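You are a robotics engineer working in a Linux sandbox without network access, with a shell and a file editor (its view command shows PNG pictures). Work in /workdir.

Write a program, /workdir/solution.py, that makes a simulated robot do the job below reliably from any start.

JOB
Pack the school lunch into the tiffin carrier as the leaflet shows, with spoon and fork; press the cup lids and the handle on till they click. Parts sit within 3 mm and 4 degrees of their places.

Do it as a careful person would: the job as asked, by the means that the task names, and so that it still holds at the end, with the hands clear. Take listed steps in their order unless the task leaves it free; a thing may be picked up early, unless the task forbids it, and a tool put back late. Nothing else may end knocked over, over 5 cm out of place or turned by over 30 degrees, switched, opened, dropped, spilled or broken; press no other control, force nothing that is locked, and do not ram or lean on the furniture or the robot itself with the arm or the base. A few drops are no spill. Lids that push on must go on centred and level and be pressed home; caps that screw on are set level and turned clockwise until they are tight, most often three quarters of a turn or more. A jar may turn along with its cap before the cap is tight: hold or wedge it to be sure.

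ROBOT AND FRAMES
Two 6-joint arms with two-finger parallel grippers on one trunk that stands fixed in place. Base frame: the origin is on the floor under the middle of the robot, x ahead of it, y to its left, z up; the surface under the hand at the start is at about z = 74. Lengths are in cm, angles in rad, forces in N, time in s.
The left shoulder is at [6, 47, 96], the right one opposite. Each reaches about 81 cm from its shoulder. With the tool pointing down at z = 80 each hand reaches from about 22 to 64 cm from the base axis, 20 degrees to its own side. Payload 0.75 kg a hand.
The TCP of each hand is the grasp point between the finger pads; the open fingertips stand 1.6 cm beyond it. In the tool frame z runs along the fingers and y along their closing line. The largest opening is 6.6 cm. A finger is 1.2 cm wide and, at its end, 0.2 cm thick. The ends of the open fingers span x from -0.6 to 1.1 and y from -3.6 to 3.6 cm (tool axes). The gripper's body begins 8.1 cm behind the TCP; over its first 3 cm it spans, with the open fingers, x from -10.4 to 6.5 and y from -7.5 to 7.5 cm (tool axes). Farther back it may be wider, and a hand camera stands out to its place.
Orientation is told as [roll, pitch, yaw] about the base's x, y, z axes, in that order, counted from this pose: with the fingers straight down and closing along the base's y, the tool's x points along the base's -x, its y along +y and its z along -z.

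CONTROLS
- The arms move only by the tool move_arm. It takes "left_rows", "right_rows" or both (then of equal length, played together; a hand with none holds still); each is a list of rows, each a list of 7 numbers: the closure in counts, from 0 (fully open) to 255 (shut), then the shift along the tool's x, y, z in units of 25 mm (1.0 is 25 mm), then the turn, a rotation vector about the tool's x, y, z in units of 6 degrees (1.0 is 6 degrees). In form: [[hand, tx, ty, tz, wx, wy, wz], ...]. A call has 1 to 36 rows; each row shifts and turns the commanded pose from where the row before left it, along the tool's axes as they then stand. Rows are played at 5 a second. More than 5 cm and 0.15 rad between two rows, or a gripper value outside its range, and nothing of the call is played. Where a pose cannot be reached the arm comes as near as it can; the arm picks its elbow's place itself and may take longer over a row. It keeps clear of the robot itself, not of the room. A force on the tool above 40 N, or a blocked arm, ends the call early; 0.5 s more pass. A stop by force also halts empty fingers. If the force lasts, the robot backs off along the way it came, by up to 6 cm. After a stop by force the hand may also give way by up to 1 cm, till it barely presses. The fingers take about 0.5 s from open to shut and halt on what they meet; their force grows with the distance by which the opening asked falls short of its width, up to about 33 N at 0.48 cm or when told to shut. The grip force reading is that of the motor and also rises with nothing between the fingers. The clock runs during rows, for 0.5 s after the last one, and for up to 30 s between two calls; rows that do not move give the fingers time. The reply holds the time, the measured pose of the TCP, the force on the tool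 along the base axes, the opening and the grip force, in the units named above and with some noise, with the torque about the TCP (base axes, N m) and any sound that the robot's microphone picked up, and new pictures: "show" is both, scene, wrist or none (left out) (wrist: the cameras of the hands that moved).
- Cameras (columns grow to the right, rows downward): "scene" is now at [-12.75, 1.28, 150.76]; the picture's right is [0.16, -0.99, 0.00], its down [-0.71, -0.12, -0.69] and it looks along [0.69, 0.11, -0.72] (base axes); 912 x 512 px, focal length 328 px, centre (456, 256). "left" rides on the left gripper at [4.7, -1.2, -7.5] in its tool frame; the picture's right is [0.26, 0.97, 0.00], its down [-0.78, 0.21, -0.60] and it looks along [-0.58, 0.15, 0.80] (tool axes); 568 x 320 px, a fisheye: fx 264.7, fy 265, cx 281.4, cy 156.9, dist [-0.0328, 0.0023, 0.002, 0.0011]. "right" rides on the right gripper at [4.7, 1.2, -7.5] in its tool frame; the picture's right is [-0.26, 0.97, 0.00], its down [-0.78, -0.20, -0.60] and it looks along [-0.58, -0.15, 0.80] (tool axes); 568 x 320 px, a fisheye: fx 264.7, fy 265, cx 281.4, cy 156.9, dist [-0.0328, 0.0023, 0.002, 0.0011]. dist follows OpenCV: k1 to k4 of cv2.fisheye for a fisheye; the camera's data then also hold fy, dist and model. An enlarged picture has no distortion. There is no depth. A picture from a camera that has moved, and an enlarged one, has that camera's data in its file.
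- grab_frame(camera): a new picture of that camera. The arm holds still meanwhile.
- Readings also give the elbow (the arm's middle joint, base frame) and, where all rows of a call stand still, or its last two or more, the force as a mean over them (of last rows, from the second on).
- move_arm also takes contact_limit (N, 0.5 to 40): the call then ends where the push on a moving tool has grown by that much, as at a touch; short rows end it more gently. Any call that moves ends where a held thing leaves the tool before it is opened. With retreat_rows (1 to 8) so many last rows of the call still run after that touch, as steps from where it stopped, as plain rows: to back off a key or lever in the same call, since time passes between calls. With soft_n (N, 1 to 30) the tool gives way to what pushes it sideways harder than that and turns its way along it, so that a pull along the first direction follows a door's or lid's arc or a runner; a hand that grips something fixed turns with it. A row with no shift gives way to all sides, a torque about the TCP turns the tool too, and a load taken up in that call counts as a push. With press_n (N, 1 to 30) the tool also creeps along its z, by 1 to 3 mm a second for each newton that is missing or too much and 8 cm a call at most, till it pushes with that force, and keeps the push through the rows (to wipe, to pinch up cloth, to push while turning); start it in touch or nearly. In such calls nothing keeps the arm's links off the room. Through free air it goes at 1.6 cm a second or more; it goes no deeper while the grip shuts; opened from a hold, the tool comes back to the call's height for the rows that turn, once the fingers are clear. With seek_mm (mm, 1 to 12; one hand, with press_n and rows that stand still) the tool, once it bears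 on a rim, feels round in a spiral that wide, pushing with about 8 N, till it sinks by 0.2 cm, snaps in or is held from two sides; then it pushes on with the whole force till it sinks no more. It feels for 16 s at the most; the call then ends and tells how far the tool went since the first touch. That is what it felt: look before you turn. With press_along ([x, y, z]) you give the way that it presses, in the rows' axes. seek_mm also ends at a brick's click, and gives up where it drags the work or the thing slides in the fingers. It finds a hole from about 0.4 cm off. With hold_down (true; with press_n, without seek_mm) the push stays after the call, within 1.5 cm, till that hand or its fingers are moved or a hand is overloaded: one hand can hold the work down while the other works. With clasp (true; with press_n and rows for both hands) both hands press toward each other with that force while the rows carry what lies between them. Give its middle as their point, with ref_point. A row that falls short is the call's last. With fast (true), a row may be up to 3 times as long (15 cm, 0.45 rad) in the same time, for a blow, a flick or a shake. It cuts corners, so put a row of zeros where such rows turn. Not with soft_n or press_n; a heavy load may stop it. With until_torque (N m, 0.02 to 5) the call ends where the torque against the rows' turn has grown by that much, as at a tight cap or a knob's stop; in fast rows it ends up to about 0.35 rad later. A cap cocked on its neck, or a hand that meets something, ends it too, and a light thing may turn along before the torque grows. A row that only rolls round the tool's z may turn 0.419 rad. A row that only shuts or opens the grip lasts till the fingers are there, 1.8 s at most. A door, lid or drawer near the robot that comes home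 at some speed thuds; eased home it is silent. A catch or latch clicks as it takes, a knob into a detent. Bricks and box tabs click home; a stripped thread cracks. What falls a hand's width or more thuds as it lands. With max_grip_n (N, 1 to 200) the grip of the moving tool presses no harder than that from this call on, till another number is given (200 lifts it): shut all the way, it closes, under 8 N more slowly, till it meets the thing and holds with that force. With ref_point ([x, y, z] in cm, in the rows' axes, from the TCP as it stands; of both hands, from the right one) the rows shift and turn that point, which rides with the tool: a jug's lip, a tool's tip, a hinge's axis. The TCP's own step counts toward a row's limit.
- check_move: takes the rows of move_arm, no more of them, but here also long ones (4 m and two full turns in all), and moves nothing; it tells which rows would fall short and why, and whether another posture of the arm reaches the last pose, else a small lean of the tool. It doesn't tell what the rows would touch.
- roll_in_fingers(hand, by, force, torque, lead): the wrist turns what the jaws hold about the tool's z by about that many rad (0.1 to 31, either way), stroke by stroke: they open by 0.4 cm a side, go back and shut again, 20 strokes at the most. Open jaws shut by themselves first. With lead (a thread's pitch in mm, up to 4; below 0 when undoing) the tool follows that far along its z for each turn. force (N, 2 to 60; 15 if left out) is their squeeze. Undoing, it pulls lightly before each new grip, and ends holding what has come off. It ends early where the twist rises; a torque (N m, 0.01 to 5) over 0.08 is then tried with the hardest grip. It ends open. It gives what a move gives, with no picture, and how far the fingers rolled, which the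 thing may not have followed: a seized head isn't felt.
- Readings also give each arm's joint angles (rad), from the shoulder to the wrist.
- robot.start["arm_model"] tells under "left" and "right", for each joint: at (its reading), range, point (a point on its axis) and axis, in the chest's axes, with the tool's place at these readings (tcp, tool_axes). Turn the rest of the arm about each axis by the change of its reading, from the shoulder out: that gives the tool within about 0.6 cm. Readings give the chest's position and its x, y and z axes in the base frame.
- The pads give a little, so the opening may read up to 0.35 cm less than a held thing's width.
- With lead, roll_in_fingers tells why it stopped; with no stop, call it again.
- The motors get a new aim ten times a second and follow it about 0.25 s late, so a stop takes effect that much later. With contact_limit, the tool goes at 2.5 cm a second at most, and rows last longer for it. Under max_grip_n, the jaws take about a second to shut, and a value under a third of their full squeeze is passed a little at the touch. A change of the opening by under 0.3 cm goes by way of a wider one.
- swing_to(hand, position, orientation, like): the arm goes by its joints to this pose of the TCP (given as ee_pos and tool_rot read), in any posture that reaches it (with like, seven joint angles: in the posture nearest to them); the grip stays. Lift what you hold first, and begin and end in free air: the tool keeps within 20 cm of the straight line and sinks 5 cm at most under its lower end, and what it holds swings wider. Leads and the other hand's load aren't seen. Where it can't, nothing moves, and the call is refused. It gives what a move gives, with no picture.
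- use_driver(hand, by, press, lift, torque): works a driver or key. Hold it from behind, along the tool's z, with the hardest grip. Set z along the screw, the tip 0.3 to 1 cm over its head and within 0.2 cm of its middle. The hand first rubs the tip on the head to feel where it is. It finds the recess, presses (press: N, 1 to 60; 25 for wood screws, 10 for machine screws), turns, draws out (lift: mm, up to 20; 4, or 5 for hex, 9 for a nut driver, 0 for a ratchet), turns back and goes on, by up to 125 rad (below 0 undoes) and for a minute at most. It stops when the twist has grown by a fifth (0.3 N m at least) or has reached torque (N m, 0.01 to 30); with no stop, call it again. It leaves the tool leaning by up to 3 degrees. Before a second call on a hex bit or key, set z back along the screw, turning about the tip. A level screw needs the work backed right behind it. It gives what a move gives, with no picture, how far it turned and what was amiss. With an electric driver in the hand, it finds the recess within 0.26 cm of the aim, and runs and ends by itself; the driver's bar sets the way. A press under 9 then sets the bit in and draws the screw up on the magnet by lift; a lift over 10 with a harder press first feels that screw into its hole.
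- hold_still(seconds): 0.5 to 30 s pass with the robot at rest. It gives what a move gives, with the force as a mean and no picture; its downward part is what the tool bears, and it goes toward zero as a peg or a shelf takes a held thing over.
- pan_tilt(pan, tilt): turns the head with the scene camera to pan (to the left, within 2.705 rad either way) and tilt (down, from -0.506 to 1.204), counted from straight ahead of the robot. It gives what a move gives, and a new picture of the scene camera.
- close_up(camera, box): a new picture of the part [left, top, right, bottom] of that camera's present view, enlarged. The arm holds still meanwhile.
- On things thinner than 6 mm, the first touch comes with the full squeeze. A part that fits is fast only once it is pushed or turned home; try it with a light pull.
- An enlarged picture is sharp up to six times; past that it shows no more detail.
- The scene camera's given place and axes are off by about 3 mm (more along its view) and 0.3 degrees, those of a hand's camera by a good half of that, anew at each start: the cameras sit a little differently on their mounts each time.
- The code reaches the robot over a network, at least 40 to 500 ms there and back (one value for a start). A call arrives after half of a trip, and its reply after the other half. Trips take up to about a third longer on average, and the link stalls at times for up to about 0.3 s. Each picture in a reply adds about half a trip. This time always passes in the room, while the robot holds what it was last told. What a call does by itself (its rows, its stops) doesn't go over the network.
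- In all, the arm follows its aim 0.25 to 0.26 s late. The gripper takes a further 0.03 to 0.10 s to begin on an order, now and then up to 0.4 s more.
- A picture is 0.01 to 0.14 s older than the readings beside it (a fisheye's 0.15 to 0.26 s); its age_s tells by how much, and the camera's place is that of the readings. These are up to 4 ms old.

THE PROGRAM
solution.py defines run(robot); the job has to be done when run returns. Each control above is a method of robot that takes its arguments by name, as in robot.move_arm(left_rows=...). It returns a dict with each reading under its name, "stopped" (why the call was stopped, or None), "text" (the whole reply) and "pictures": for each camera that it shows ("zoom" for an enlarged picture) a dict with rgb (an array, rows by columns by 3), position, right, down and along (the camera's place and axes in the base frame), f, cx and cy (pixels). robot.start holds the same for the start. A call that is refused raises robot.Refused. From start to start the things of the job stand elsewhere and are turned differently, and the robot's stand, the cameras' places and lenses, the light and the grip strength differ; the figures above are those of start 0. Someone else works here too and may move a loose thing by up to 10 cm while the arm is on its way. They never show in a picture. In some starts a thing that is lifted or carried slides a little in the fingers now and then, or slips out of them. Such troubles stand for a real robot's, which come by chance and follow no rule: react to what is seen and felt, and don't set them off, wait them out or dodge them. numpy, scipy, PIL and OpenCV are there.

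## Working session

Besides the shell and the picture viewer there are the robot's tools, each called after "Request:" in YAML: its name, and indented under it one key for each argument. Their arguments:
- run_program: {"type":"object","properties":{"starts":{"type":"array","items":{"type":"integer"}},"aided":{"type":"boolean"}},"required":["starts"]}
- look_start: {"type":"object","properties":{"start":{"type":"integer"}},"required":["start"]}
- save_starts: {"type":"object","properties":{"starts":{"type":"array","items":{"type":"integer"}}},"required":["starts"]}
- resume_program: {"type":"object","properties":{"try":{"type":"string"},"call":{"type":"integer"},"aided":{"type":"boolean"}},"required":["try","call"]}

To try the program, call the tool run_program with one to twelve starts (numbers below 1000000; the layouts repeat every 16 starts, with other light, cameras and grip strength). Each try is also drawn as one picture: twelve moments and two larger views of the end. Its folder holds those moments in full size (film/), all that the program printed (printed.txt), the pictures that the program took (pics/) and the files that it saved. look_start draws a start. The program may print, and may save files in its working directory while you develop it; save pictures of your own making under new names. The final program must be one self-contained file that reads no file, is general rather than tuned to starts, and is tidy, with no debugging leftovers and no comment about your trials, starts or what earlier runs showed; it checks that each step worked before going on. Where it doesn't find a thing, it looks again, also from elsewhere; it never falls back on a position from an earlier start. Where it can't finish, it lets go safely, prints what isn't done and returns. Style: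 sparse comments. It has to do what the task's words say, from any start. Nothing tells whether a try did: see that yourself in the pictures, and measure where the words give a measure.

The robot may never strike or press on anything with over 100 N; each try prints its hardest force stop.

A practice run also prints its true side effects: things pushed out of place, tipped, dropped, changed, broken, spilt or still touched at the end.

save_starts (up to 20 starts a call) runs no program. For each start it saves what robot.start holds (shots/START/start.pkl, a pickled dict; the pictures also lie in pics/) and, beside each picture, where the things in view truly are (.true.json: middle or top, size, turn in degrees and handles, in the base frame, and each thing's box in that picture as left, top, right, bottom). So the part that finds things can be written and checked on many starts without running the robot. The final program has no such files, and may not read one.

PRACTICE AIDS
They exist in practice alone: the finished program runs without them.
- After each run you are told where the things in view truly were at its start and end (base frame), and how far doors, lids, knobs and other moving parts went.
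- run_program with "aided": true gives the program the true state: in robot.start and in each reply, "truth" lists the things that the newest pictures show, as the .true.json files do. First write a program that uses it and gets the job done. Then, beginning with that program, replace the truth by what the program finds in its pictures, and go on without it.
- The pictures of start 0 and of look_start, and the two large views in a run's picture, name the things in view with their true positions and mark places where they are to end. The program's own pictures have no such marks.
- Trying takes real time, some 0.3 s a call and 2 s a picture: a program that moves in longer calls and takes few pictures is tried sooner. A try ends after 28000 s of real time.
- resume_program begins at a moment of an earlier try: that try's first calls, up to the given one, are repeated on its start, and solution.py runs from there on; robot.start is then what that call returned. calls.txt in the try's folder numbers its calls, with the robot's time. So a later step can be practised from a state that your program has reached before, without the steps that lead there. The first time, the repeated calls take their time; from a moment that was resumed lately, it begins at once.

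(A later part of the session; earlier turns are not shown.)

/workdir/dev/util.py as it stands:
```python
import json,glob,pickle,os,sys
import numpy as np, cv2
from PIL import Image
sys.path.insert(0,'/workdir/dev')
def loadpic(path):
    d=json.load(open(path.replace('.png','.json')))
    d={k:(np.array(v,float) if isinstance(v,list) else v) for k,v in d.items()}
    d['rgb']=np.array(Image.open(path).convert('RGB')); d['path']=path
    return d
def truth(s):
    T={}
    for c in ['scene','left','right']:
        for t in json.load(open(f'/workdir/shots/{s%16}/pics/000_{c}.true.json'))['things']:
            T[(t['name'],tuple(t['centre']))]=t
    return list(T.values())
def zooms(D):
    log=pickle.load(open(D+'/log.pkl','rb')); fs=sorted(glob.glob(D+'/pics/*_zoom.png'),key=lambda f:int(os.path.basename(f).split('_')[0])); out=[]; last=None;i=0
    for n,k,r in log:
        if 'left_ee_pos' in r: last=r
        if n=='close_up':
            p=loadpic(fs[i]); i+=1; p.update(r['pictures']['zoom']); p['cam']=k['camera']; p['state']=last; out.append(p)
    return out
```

View /workdir/pics/a.png

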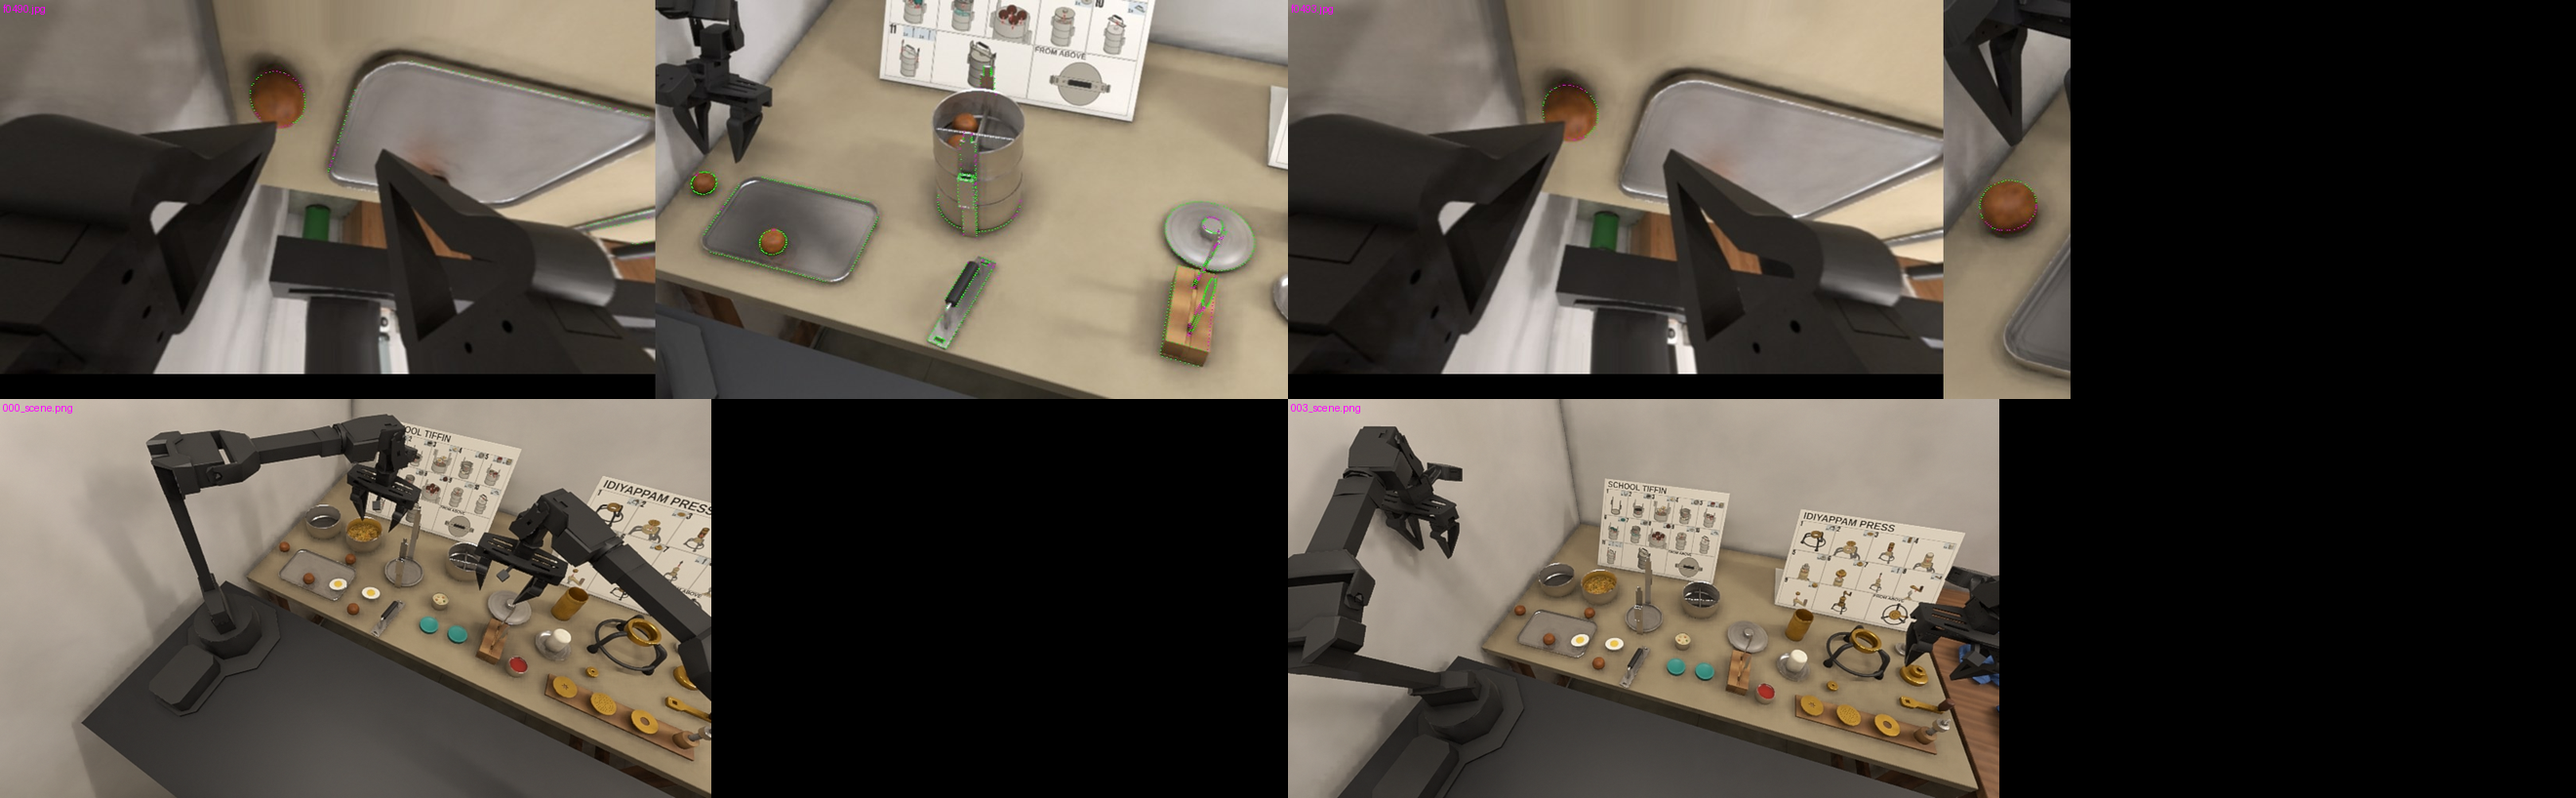

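```bash
cd /workdir; ls; wc -l src/*.py dev/harness.py dev/lib.py; df -h /workdir | tail -1; ls runs
```

```text
build.py
dev
mont.py
pics
runs
shots
solution.py
src
start0
   103 src/a_geom.py
   257 src/b_shapes.py
   273 src/c_arm.py
   275 src/d_vision.py
   157 src/e_find.py
   153 src/f_world.py
   278 src/g_plan.py
   508 src/h_job.py
   121 dev/harness.py
    60 dev/lib.py
  2185 total
/dev/vda        252G  2.2G   79G   3% /
002_start2
003_start0
003_start1
003_start3
003_start4
003_start5
003_start6
003_start7
003_start8
004_start2
005_start2
005_start6
006_start2
007_start2
008_start2
009_start2
010_start3
011_start3
012_start3
013_start3
014_start3
015_start12
015_start3
015_start4
015_start6
016_start12
016_start3
016_start6
017_start12
017_start3
017_start6
018_start3
018_start5
019_start0
019_start8
Joints stick-slip (~0.7mm scatter); no injected noise. Fine-correct with the wrist joints only.
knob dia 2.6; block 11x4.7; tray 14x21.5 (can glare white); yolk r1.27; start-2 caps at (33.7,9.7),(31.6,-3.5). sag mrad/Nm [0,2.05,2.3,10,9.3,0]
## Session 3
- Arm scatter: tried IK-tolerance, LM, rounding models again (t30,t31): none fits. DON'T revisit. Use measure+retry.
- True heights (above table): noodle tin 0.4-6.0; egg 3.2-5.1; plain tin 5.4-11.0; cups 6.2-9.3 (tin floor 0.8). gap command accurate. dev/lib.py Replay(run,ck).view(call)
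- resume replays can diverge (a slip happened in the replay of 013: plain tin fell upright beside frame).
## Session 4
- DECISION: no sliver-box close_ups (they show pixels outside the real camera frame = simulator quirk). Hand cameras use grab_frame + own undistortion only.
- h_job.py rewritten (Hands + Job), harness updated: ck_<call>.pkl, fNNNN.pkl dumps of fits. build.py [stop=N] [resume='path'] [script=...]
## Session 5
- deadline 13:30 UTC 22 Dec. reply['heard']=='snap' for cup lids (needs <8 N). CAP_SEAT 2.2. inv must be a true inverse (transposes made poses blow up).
```

```bash
cd /workdir; cat src/a_geom.py src/b_shapes.py
```

```text
"""Packs the tiffin carrier as its leaflet shows. Lengths are in cm, angles in rad; poses are 4 x 4 matrices."""
import copy
import functools
import itertools
import re
from typing import NamedTuple

import cv2
import numpy as np
from numpy.linalg import inv
from scipy.ndimage import binary_erosion
from scipy.optimize import least_squares
from scipy.spatial import ConvexHull, cKDTree
from scipy.spatial.transform import Rotation

TABLE = 74.0
DOWN = np.diag([-1.0, 1.0, -1.0, 1.0])
UP = np.array([0.0, 0.0, 1.0])


class Trouble(Exception):
    """A step that did not work and may be tried again."""


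class Stopped(Trouble):
    """A move that the robot ended early."""


class Slipped(Trouble):
    """A load that has left the fingers."""


class GiveUp(Exception):
    """A step that cannot be done."""


def shift(x=0.0, y=0.0, z=0.0):
    T = np.eye(4)
    T[:3, 3] = x, y, z
    return T


def turn(axis, angle):
    T = np.eye(4)
    i, j = (axis + 1) % 3, (axis + 2) % 3
    T[i, i] = T[j, j] = np.cos(angle)
    T[j, i] = np.sin(angle)
    T[i, j] = -T[j, i]
    return T


def twist(x):
    """The pose for a shift and a rotation vector."""
    T = shift(*x[:3])
    T[:3, :3] = cv2.Rodrigues(np.array(x[3:6], float))[0]
    return T


def untwist(T):
    return np.r_[T[:3, 3], Rotation.from_matrix(T[:3, :3]).as_rotvec()]


def apply(T, points):
    return np.asarray(points, float) @ T[:3, :3].T + T[:3, 3]


def flat(x, y, z=TABLE, yaw=0.0):
    return shift(x, y, z) @ turn(2, yaw)


def yaw_of(T):
    return np.arctan2(T[1, 0], T[0, 0])


def lean_of(T):
    return np.arccos(np.clip(T[2, 2], -1, 1))


def level(T):
    return flat(*T[:3, 3], yaw_of(T))


def wrap(angle, period=2 * np.pi):
    return (angle + period / 2) % period - period / 2


def unit(v):
    return v / (np.linalg.norm(v, axis=-1, keepdims=True) + 1e-12)


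def apart(A, B):
    return np.linalg.norm(A[:2, 3] - B[:2, 3])


def first(items):
    return items[0]


def between(A, B, step=1.0, angle=0.08):
    """Poses on the straight way from A (left out) to B."""
    x = untwist(inv(A) @ B)
    n = int(max(np.linalg.norm(x[:3]) / step, np.linalg.norm(x[3:]) / angle)) + 1
    return [A @ twist(x * i / n) for i in range(1, n)] + [B]


# ---------------------------------------------------------------- shapes

TIP = 1.6
FULL_GAP = 6.6
POST = 6.25
POCKET = 7.6
CAP_SEAT = 2.2
DIVIDER = 3.0
# How a thing's inside differs from its outside in Lab colour; zeros stand for any difference.
ANY, DARK = (0, 0, 0), (-1, 0, 0)
TEAL, BROWN, YELLOW = (0, -1.2, -0.6), (-0.2, 1.4, 0.2), (0, 0, 1)


def box(x0, x1, y0, y1, z0, z1):
    return np.array(list(itertools.product((x0, x1), (y0, y1), (z0, z1))), float)


def ring(r, z, n=16, wide=None):
    a = (np.arange(n) + 0.5) * 2 * np.pi / n
    return np.column_stack([r * np.cos(a), (wide or r) * np.sin(a), np.full(n, float(z))])


def segment(a, b, step):
    n = max(2, int(np.linalg.norm(np.subtract(b, a)) / step))
    return np.linspace(a, b, 2 * n + 1)[1::2]


class Solid:
    """Convex pieces, each given by its corners."""

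    def __init__(self, pieces):
        faces = [np.unique(ConvexHull(piece).equations.round(4), axis=0) for piece in pieces]
        most = max(map(len, faces))
        self.planes = np.array([np.resize(f, (most, 4)) for f in faces], np.float32)
        self.corners = np.vstack(pieces)

    def heights(self, points):
        return self.planes[..., :3] @ np.asarray(points, np.float32).T + self.planes[..., 3:]

    def distance(self, points):
        return self.heights(points).max(1).min(0)

    def hides(self, points, eye, grown):
        a, b = self.heights([eye]) - grown, self.heights(points) - grown
        cross = a / np.where(np.abs(a - b) < 1e-6, 1e-6, a - b)
        enter = np.where(a > 0, np.where(b < 0, cross, 2), 0).max(1)
        leave = np.where((a <= 0) & (b > 0), cross, 1).min(1)
        return (enter < leave).any(0)


class Shape:
    """A part: convex pieces, dots on its surface, and the edges and round skins that show in pictures."""

    def __init__(self, radius, height, turns, weight=0.3, floor=0.0):
        self.radius, self.height, self.turns, self.weight, self.floor = radius, height, turns, weight, floor
        self.pieces = []
        self.dots = np.zeros((0, 3))
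        self.edges = np.zeros((0, 12))
        self.skins = np.zeros((0, 9))

    def fill(self, corners, dots):
        self.pieces.append(corners)
        self.dots = np.vstack([self.dots, dots])

    def edge(self, points, along, out, tone):
        self.edges = np.vstack([self.edges, np.hstack(np.broadcast_arrays(points, unit(along), out, tone))])

    def skin(self, points, normals, tone):
        self.skins = np.vstack([self.skins, np.hstack(np.broadcast_arrays(points, unit(normals), tone))])

    def circle(self, r, z, tone=ANY, wide=None):
        points = ring(r, z, int(24 + 10 * r), wide)
        self.edge(points, np.roll(points, -1, 0) - np.roll(points, 1, 0), points * [1, 1, 0], tone)

    def line(self, *corners, step=0.4):
        for a, b in zip(corners, corners[1:]):
            self.edge(segment(a, b, step), np.subtract(b, a), UP, ANY)

    def oblong(self, x0, x1, y0, y1, z, step=0.25):
        self.line((x0, y0, z), (x1, y0, z), (x1, y1, z), (x0, y1, z), (x0, y0, z), step=step)

    def block(self, *bounds, marked=(), step=0.5):
        corners = box(*bounds)
        pairs = [(a, b) for a, b in itertools.combinations(corners, 2) if (a != b).sum() == 1]
        self.fill(corners, np.vstack([corners] + [segment(a, b, 0.6) for a, b in pairs]))
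        for a, b in pairs:
            if np.argmax(a != b) in marked:
                self.line(a, b, step=step)

    def drum(self, r, z0, z1, tone=None, at=np.eye(4)):
        levels = np.linspace(z0, z1, int((z1 - z0) / 1.2) + 2)
        dots = [ring(r, z, int(8 + r * (18 if z == z1 else 7))) for z in levels] + [ring(r / 2, z1, 12)]
        self.fill(apply(at, np.vstack([ring(r, z0), ring(r, z1)])), apply(at, np.vstack(dots)))
        if tone:
            points = np.vstack([ring(r, z, 90) for z in segment(z0 + 0.15, z1 - 0.15, 0.35)])
            self.skin(apply(at, points), points * [1, 1, 0] @ at[:3, :3].T, tone)

    def ball(self, size, z, tone):
        def sphere(n):
            height, angle = np.linspace(-1, 1, 2 * n + 1)[1::2], np.arange(n) * 2.39996
            across = np.sqrt(1 - height ** 2)
            return np.column_stack([across * np.cos(angle), across * np.sin(angle), height])
        self.fill(sphere(20) * size + UP * z, sphere(90) * size + UP * z)
        self.skin(sphere(1500) * size + UP * z, sphere(1500) / size, tone)

    def wall(self, r, z0, z1):
        self.drum(r, z0, z1)
        self.pieces.pop()
        self.dots = self.dots[:-12]
        rim = ring(r, 0)
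        for pair in zip(rim, np.roll(rim, 1, 0)):
            self.pieces.append(np.array([p * k + UP * z for p in pair for k in (0.972, 1) for z in (z0, z1)]))

    def askew(self, yaw):
        """How far this yaw is from the nearest at which the part looks as it does unturned."""
        return wrap(yaw, 2 * np.pi / self.turns) if self.turns else 0.0

    def finish(self):
        self.solid = Solid(self.pieces)
        self.corners = self.solid.corners[ConvexHull(self.solid.corners).vertices]
        self.hull = Solid([self.corners])
        return self


def tin_shape(turns, floor):
    tin = Shape(5.85, 5.6, turns, 1.3 * floor, floor)
    tin.wall(5.85, 0.6, 5.6)
    tin.drum(5.6, 0, floor)
    tin.circle(5.85, 5.6)
    tin.circle(5.7, 5.6)
    tin.circle(5.85, 0.6)
    return tin


def cup_shape():
    cup = Shape(2.2, 3.1, 0)
    cup.wall(2.2, 0, 3.1)
    cup.drum(2.1, 0, 2.6)
    cup.circle(2.2, 3.1)
    cup.circle(2.08, 3.1)
    return cup


def cap_shape(z):
    cap = Shape(2.5, z + 1.3, 0)
    cap.drum(2.5, z, z + 1.3, TEAL)
    cap.circle(2.5, z, TEAL)
    cap.circle(2.48, z + 1.25, TEAL)
    return cap


def cutlery_shape():
    piece = Shape(1.4, 13.0, 2)
    piece.block(-0.125, 0.125, -0.55, 0.55, 0, 8.8, marked=(2,), step=0.3)
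    return piece


def make_shapes():
    frame = Shape(8.2, 19.7, 2)
    frame.wall(5.85, 0, 0.9)
    frame.circle(5.85, 0.9)
    frame.circle(5.55, 0.9)
    for side in (-1, 1):
        u, p = side * POST, side * POCKET
        frame.block(u - 0.15, u + 0.15, -0.9, 0.9, 0, 18.2, marked=(2,), step=0.8)
        frame.block(u - 0.15, u + 0.15, -0.475, 0.475, 18.2, 19.7, marked=(2,), step=0.25)
        frame.block(p - 0.55, p + 0.55, -0.95, 0.95, 8.3, 13.5, marked=(2,), step=0.6)
        frame.oblong(p - 0.55, p + 0.55, -0.95, 0.95, 13.5)
        frame.oblong(p - 0.25, p + 0.25, -0.69, 0.69, 13.5)

    divided = tin_shape(4, 0.8)
    divided.block(-5.6, 5.6, -0.06, 0.06, 0.8, DIVIDER)
    divided.block(-0.06, 0.06, -5.6, 5.6, 0.8, DIVIDER)
    for side in (-0.06, 0.06):
        divided.line((-5.5, side, DIVIDER), (5.5, side, DIVIDER))
        divided.line((side, -5.5, DIVIDER), (side, 5.5, DIVIDER))

    lid = Shape(5.85, 2.8, 0, 0.8)
    lid.drum(5.85, 0, 0.8)
    lid.drum(3.0, 0.8, 1.3)
    lid.drum(1.3, 1.3, 2.8)
    lid.circle(5.85, 0.7)
    lid.circle(1.28, 2.8)

    egg = Shape(2.55, 1.9, 2)
    egg.fill(np.vstack([ring(2.55, 1.9, 12, 2.05), ring(1.3, 0.2, 12, 1.05)]),
             np.vstack([ring(2.55, 1.9, 50, 2.05), ring(2.1, 0.9, 20, 1.7), ring(1.2, 1.9, 8)]))
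    egg.circle(2.55, 1.9, wide=2.05)
    egg.circle(1.27, 1.92, YELLOW)

    fritter = Shape(1.75, 2.9, 0)
    fritter.ball(np.array([1.7, 1.7, 1.44]), 1.45, BROWN)

    closed = cap_shape(CAP_SEAT)
    closed.drum(2.2, 0, CAP_SEAT)

    handle = Shape(7.0, 4.8, 2)
    handle.block(-6.9, 6.9, -1.3, 1.3, 0, 0.4)
    handle.oblong(-6.9, 6.9, -1.3, 1.3, 0.4, step=0.35)
    handle.drum(0.8, -3.3, 3.3, DARK, shift(z=4.0) @ turn(1, np.pi / 2))
    for side in (-1, 1):
        handle.oblong(side * POST - 0.275, side * POST + 0.275, -0.64, 0.64, 0.4, step=0.15)
        handle.block(side * 4.4 - 0.25, side * 4.4 + 0.25, -0.25, 0.25, 0.4, 4.1)

    spoon = cutlery_shape()
    spoon.ball(np.array([0.25, 1.4, 2.1]), 10.9, ANY)

    fork = cutlery_shape()
    fork.block(-0.125, 0.125, -1.1, 1.1, 9.6, 13.0, marked=(2,), step=0.3)

    stand = Shape(6.0, 3.6, 2)
    stand.block(-2.35, 2.35, -5.5, 5.5, 0, 3.6, marked=(0, 1))

    tray = Shape(12.0, 0.9, 2)
    for side in (-1, 1):
        tray.block(-9.8, 9.8, side * 6.7 - 0.25, side * 6.7 + 0.25, 0, 0.8)
        tray.block(side * 10.5 - 0.25, side * 10.5 + 0.25, -6.0, 6.0, 0, 0.8)
        tray.line((-8.5, side * 6.97, 0.7), (8.5, side * 6.97, 0.7))
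        tray.line((side * 10.8, -4.8, 0.7), (side * 10.8, 4.8, 0.7))

    shapes = {"frame": frame, "noodle tin": tin_shape(0, 2.8), "plain tin": tin_shape(0, 0.8), "divided tin": divided,
              "lid": lid, "egg": egg, "fritter": fritter, "stew cup": cup_shape(), "sauce cup": cup_shape(),
              "cup lid": cap_shape(0), "closed cup": closed, "handle": handle, "spoon": spoon, "fork": fork, "stand": stand, "tray": tray}
    return {kind: shape.finish() for kind, shape in shapes.items()}


SHAPES = make_shapes()


@functools.lru_cache(None)
def hand_solid(sign, gap, pieces=None):
    """The two fingers, then the gripper's body, cameras and wrist, in the tool frame."""
    finger = np.vstack([box(-0.35, 0.9, 0, 0.2, TIP, TIP), box(-2.5, 2.55, 0.35, 2.7, -3.7, -3.7),
                        box(-3.0, 3.0, 0.45, 2.8, -5.1, -5.1), box(-2.2, 2.2, 0.45, 2.8, -7.4, -7.4)]) + [0, gap / 2, 0]
    depth_camera = np.vstack([box(-11.2, -7.0, -2.4, 2.4, -9.4, -9.4), box(-11.3, -5.8, -2.4, 2.4, -11.5, -11.5),
                              box(-10.5, -5.8, -2.4, 2.4, -13.4, -13.4)])
    rail = np.vstack([box(-2.2, 2.2, -7.5, 7.5, -10.2, -7.4), box(-3.7, 3.2, -2.5, 2.5, -10.2, -7.9)])
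    return Solid([finger, finger * [1, -1, 1], rail,
                  box(3.0, 6.5, sign * 1.2 - 1, sign * 1.2 + 1, -9.3, -7.0), depth_camera,
                  box(-7.0, 2.0, -2.3, 2.3, -13.6, -10.0), box(-3.0, 3.0, -2.8, 2.8, -22.0, -13.6)][:pieces])


LIMB = Solid([box(-3, 3, -3, 3, -31, 2)])
LIMB_DOTS = np.vstack([ring(4, z, 8) for z in range(-30, 3, 3)])


class Thing:
    def __init__(self, kind, pose):
        self.kind, self.pose = kind, pose
        self.shape = SHAPES[kind]
        self.packed = self.lost = self.clicked = False
        self.score = 1.0

    def dots(self):
        return apply(self.pose, self.shape.dots)
```

```bash
cd /workdir; cat src/c_arm.py
```

```text
# ---------------------------------------------------------------- arms

DEAD_BAND = np.array([4.0, 12.5, 6.5, 1.5, 1.5, 5.0]) * 1e-3
GIVE = np.array([6.0, 2.05, 2.3, 10.0, 9.3, 10.0]) * 1e-5
STICK = np.array([1.3, 2.0, 3.0, 1.0, 1.0, 1.5]) * 1e-3


class Link:
    """The robot, with its newest readings, and whether something has clicked."""

    def __init__(self, robot):
        self.robot = robot
        self.now = robot.start
        self.clicked = False

    def call(self, name, **arguments):
        try:
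            reply = getattr(self.robot, name)(**arguments)
        except self.robot.Refused as why:
            raise Trouble(f"{name} was refused: {why}")
        if "left_ee_pos" in reply:
            self.now = reply
        self.clicked |= bool(re.search("click|snap", str(reply.get("heard"))))
        return reply


class Arm:
    # The likely size of an arm's errors: joint zeros, base shift and tilt, camera shift and turn.
    spread = np.r_[0.04, 0.02, 0.02, 0.07, 0.07, 0.07, 1.2, 1.2, 0.6, 0.004, 0.004, 1e-5, [0.17] * 3, [0.003] * 3]

    def __init__(self, link, side):
        self.link, self.side = link, side
        self.sign = 1 if side == "right" else -1
        model = link.now["arm_model"][side]
        points = np.array(model["point"])
        self.shoulder = points[1] + link.now["chest position"]
        self.upper = np.linalg.norm(points[3] - points[1])
        self.fore = np.linalg.norm(points[5] - points[3])
        self.hand = np.linalg.norm(model["tcp"] - points[5])
        reach = points[3] - points[1]
        self.crook = np.arccos(reach[2] / self.upper) - model["at"][1]
        self.limits = np.delete(model["range"], 2, 0)
        self.mount = inv(self.read_pose()) @ camera_pose(link.now["pictures"][side])
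        self.errors = np.zeros(len(self.spread))
        self.nudge = np.eye(4)
        self.gain = None
        self.aim = self.read_pose()
        self.aim_known = False
        self.slack = np.zeros(6)
        self.bias = np.array([0, -0.0025, 0.001, 0, 0, 0])
        self.band = DEAD_BAND.copy()
        self.goal = self.read_joints()
        self.closure = 0
        self.load = None
        self.grip = None
        self.hold = None
        self.way_out = []
        self.push = 0.0
        self.push_point = (0, 0, TIP)

    def reading(self, name):
        return self.link.now[f"{self.side}_{name}"]

    @property
    def gap(self):
        return self.reading("finger_gap")

    def read_pose(self):
        T = shift(*self.reading("ee_pos"))
        T[:3, :3] = Rotation.from_euler("xyz", self.reading("tool_rot")).as_matrix()
        return T @ DOWN

    def read_joints(self):
        q = np.delete(self.reading("joint angles"), 2)
        fine = self.solve(self.read_pose())
        return fine if fine is not None and np.abs(fine - q).max() < 0.02 else q

    def chain(self, q):
        """Elbow, wrist and tool frames for these joint angles."""
        s = self.sign
        elbow = shift(*self.shoulder) @ turn(2, s * q[0]) @ turn(1, q[1] + self.crook) @ shift(z=self.upper)
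        wrist = elbow @ turn(1, q[2] - self.crook) @ shift(z=self.fore) @ turn(2, s * q[3])
        return elbow, wrist, wrist @ turn(1, q[4]) @ turn(2, s * q[5]) @ shift(z=self.hand)

    def solve(self, T):
        w = T[:3, 3] - T[:3, 2] * self.hand - self.shoulder
        cos = (w @ w - self.upper ** 2 - self.fore ** 2) / (2 * self.upper * self.fore)
        if abs(cos) >= 1:
            return None
        bend, waist = np.arccos(cos), np.arctan2(w[1], w[0])
        rise = np.arctan2(np.hypot(w[0], w[1]), w[2]) - np.arctan2(self.fore * np.sin(bend), self.upper + self.fore * cos)
        M = (turn(2, waist) @ turn(1, rise + bend)).T @ T
        return np.array([self.sign * waist, rise - self.crook, bend + self.crook, self.sign * np.arctan2(M[1, 2], M[0, 2]),
                         np.arccos(np.clip(M[2, 2], -1, 1)), self.sign * np.arctan2(M[2, 1], -M[2, 0])])

    def base(self, errors):
        return self.nudge @ shift(*self.shoulder) @ twist(errors[6:12]) @ shift(*-self.shoulder)

    def pose(self, q=None, errors=None):
        """Where the tool truly is."""
        q = self.read_joints() if q is None else q
        errors = self.errors if errors is None else errors
        return self.base(errors) @ self.chain(q + errors[:6])[2]

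    def eye(self, errors=None):
        return self.mount @ twist((self.errors if errors is None else errors)[12:])

    def camera(self, q, errors):
        return self.pose(q, errors) @ self.eye(errors)

    def solid(self, gap=None, pieces=None):
        return hand_solid(self.sign, round(self.gap if gap is None else gap, 1), pieces)

    def body(self):
        """The solids that make up the arm, and their poses."""
        q = self.read_joints()
        elbow, wrist, _ = (self.base(self.errors) @ T for T in self.chain(q + self.errors[:6]))
        return [(LIMB, elbow), (LIMB, wrist), (self.solid(), self.pose(q))]

    def joints(self, T, bend=0.3):
        """Joint readings that put the tool truly at T; None if that is out of easy reach."""
        q = self.solve(inv(self.base(self.errors)) @ T)
        if q is None:
            return None
        q = q - self.errors[:6]
        inside = (q > self.limits[:, 0] + 0.08).all() and (q < self.limits[:, 1] - 0.08).all()
        return q if inside and q[2] - self.crook > bend and 0.2 < q[4] < 2.05 and abs(q[3]) < 1.9 else None

    def carrying(self, pose):
        """The tool's pose that has the load at this pose; at the end of the arm's reach the load leans a little."""
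        pivot, axis = shift(*pose[:3, 3]), unit(np.cross(pose[:3, 3] - self.shoulder, UP))
        for lean in np.arange(0, 0.12, 0.01):
            T = pivot @ twist(np.r_[0, 0, 0, lean * axis]) @ inv(pivot) @ pose @ inv(self.grip)
            if self.joints(T) is not None:
                return T
        raise Trouble(f"the {self.load.kind} can't be brought to where it should go")

    def levers(self, q, point=(0, 0, 0)):
        """How each joint moves and turns a point of the tool (6 x 6), and the arm's frames."""
        elbow, wrist, tool = frames = self.chain(q)
        pitch = wrist[:3, 1]
        axes = np.array([UP * self.sign, elbow[:3, 1], elbow[:3, 1], wrist[:3, 2] * self.sign, pitch, tool[:3, 2] * self.sign])
        arms = apply(tool, point) - [self.shoulder, self.shoulder, elbow[:3, 3], *[wrist[:3, 3]] * 3]
        return np.vstack([np.cross(axes, arms).T, axes.T]), frames

    def sag(self, q):
        """How far the joints give way under the arm's weight, its load and the push that it is to give."""
        moves, (elbow, wrist, _) = self.levers(q, (-0.7, 0, -10))
        upper, fore = np.hypot(*(elbow[:2, 3] - self.shoulder[:2])), np.hypot(*(wrist[:2, 3] - elbow[:2, 3]))
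        torque = -9.8 * moves[2] + [0, 12.7 * upper * np.sign(q[1] + self.crook) + 4.8 * fore, 4.8 * fore, 0, 0, 0]
        if self.load:
            torque -= self.load.shape.weight * self.levers(q, self.grip[:3, 3])[0][2]
        if self.push:
            torque += self.push * self.levers(q, self.push_point)[0][2]
        return GIVE * torque

    def send(self, poses, rest=1, **options):
        aims = [self.aim]
        for T in poses:
            aims += between(aims[-1], T, 4.8, 0.145)
        aims += aims[-1:] * rest
        for i in range(0, len(aims) - 1, 36):
            part = aims[i:i + 37]
            steps = [untwist(inv(A) @ B) / np.repeat([2.5, np.radians(6)], 3) for A, B in zip(part, part[1:])]
            reply = self.link.call("move_arm", **{f"{self.side}_rows": [[self.closure, *map(float, x)] for x in steps]}, **options)
            self.aim = part[-1]
            if reply["stopped"]:
                self.forget_aim()
                slipped = re.search("slip|left the|leaves", reply["stopped"])
                raise (Slipped if slipped else Stopped)(f"the {self.side} arm was stopped: {reply['stopped']}")

    def forget_aim(self):
        self.goal = self.read_joints()
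        self.slack[:] = 0
        self.aim = self.chain(self.goal - self.sag(self.goal))[2]
        self.aim_known = False

    def command(self, q):
        """The pose to ask for so that the joints come to rest at q, in spite of sag and friction."""
        self.slack = np.clip(self.slack + (q - self.goal) / 0.001, -1, 1)
        self.goal = q
        return self.chain(q - self.sag(q) + self.bias + self.slack * self.band)[2]

    def learn(self, driven):
        """Updates sag and friction from where the joints that were driven through free air came to rest."""
        short = np.clip(self.goal - self.read_joints(), -0.008, 0.008) * driven * (np.abs(self.slack) > 0.9)
        self.bias += short * [0.1, 0.4, 0.3, 0.03, 0.05, 0.03]
        self.band = np.clip(self.band + short * self.slack * [0.15, 0.15, 0.15, 0.03, 0.03, 0.05], DEAD_BAND / 2, DEAD_BAND * 2)

    def follow(self, path, speed=3.0, free=True):
        """Plays a path of joint angles, at about `speed` cm a row, with an easy start and end."""
        self.goal = self.read_joints()
        path = np.array([self.goal, *path])
        tools = [self.chain(q)[2] for q in path]
        steps = np.array([untwist(inv(A) @ B) for A, B in zip(tools, tools[1:])])
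        cost = np.max([np.linalg.norm(steps[:, :3], axis=1) / speed,
                       np.linalg.norm(steps[:, 3:], axis=1) / np.minimum(0.11, 0.05 * speed),
                       np.abs(np.diff(path, axis=0)).max(1) / 0.15], axis=0)
        along = np.r_[0, np.cumsum(cost + 1e-6)]
        n = int(along[-1] + (1.5 if along[-1] > 1 else 0)) + 1
        pace = np.minimum(np.minimum(np.arange(n), np.arange(n)[::-1]) * 0.45 + 0.4, 1)
        marks = np.cumsum(pace) / pace.sum() * along[-1]
        knots = np.column_stack([np.interp(marks, along, column) for column in path.T])
        self.send([self.command(q) for q in knots], rest=2)
        if free:
            self.learn(np.abs(path[-1] - path[0]) > 0.004)

    def line(self, T, start=None):
        start = self.pose() if start is None else start
        path = [self.joints(P, 0.15) for P in between(start, T)]
        if any(q is None for q in path) or np.abs(np.diff([self.joints(start, 0.1), *path], axis=0)).max() > 0.6:
            raise Trouble("a straight move is out of reach")
        return path

    def move(self, T, speed=1.5, free=True):
        self.follow(self.line(T), speed, free)

    def miss(self, T, point=(0, 0, 0)):
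        now = self.pose()
        return np.r_[apply(T, point) - apply(now, point), untwist(T @ inv(now))[3:]]

    def settle(self, T, point=(0, 0, 0), close=0.09, height=0.15, lean=0.02, yaw=0.02, tries=6):
        """Corrects by the readings till the tool's `point` is where T has it; joints that stick are moved only at need."""
        room = np.array([close, close, height, lean, lean, yaw])
        for attempt in range(tries + 1):
            miss = self.miss(T, point) / room
            if max(np.hypot(*miss[:2]), *np.abs(miss[2:])) < 1:
                return True
            if attempt == tries:
                return False
            q = self.read_joints()
            moves = self.levers(q + self.errors[:6], point)[0] / room[:, None]
            choices = []
            for used in itertools.product((False, True), repeat=6):
                part = moves * used
                step = np.linalg.solve(part.T @ part + np.eye(6), part.T @ miss)
                cost = np.sum((miss - part @ step) ** 2) + np.sum((part * STICK) ** 2)
                choices.append((cost + (0 if any(used) else 1e9), used, step))
            _, used, step = min(choices, key=lambda choice: choice[0])
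            self.slack, self.goal = np.where(used, np.sign(step), self.slack / 2), q + step
            self.send([self.command(self.goal)])
            self.learn(used)

    def anchor(self):
        """In free air: gives the arm a known aim again."""
        if not self.aim_known:
            self.swing(self.goal)

    def swing(self, q):
        self.goal = q
        self.slack[:] = 0
        self.aim = self.chain(q - self.sag(q))[2]
        rpy = Rotation.from_matrix((self.aim @ DOWN)[:3, :3]).as_euler("xyz")
        self.link.call("swing_to", hand=self.side, position=self.aim[:3, 3].tolist(), orientation=rpy.tolist(),
                       like=np.insert(q, 2, 0).tolist())
        self.aim_known = True

    def open(self, gap=FULL_GAP):
        self.closure = int(np.clip(round(255 * (1 - gap / FULL_GAP)), 0, 255))
        self.send([], rest=2)

    def shut(self, force):
        self.closure = 255
        self.send([], rest=4, max_grip_n=force)


def camera_pose(picture):
    u, _, v = np.linalg.svd(np.column_stack([picture[k] for k in ("right", "down", "along")]))
    T = shift(*picture["position"])
    T[:3, :3] = u @ v
    return T
```

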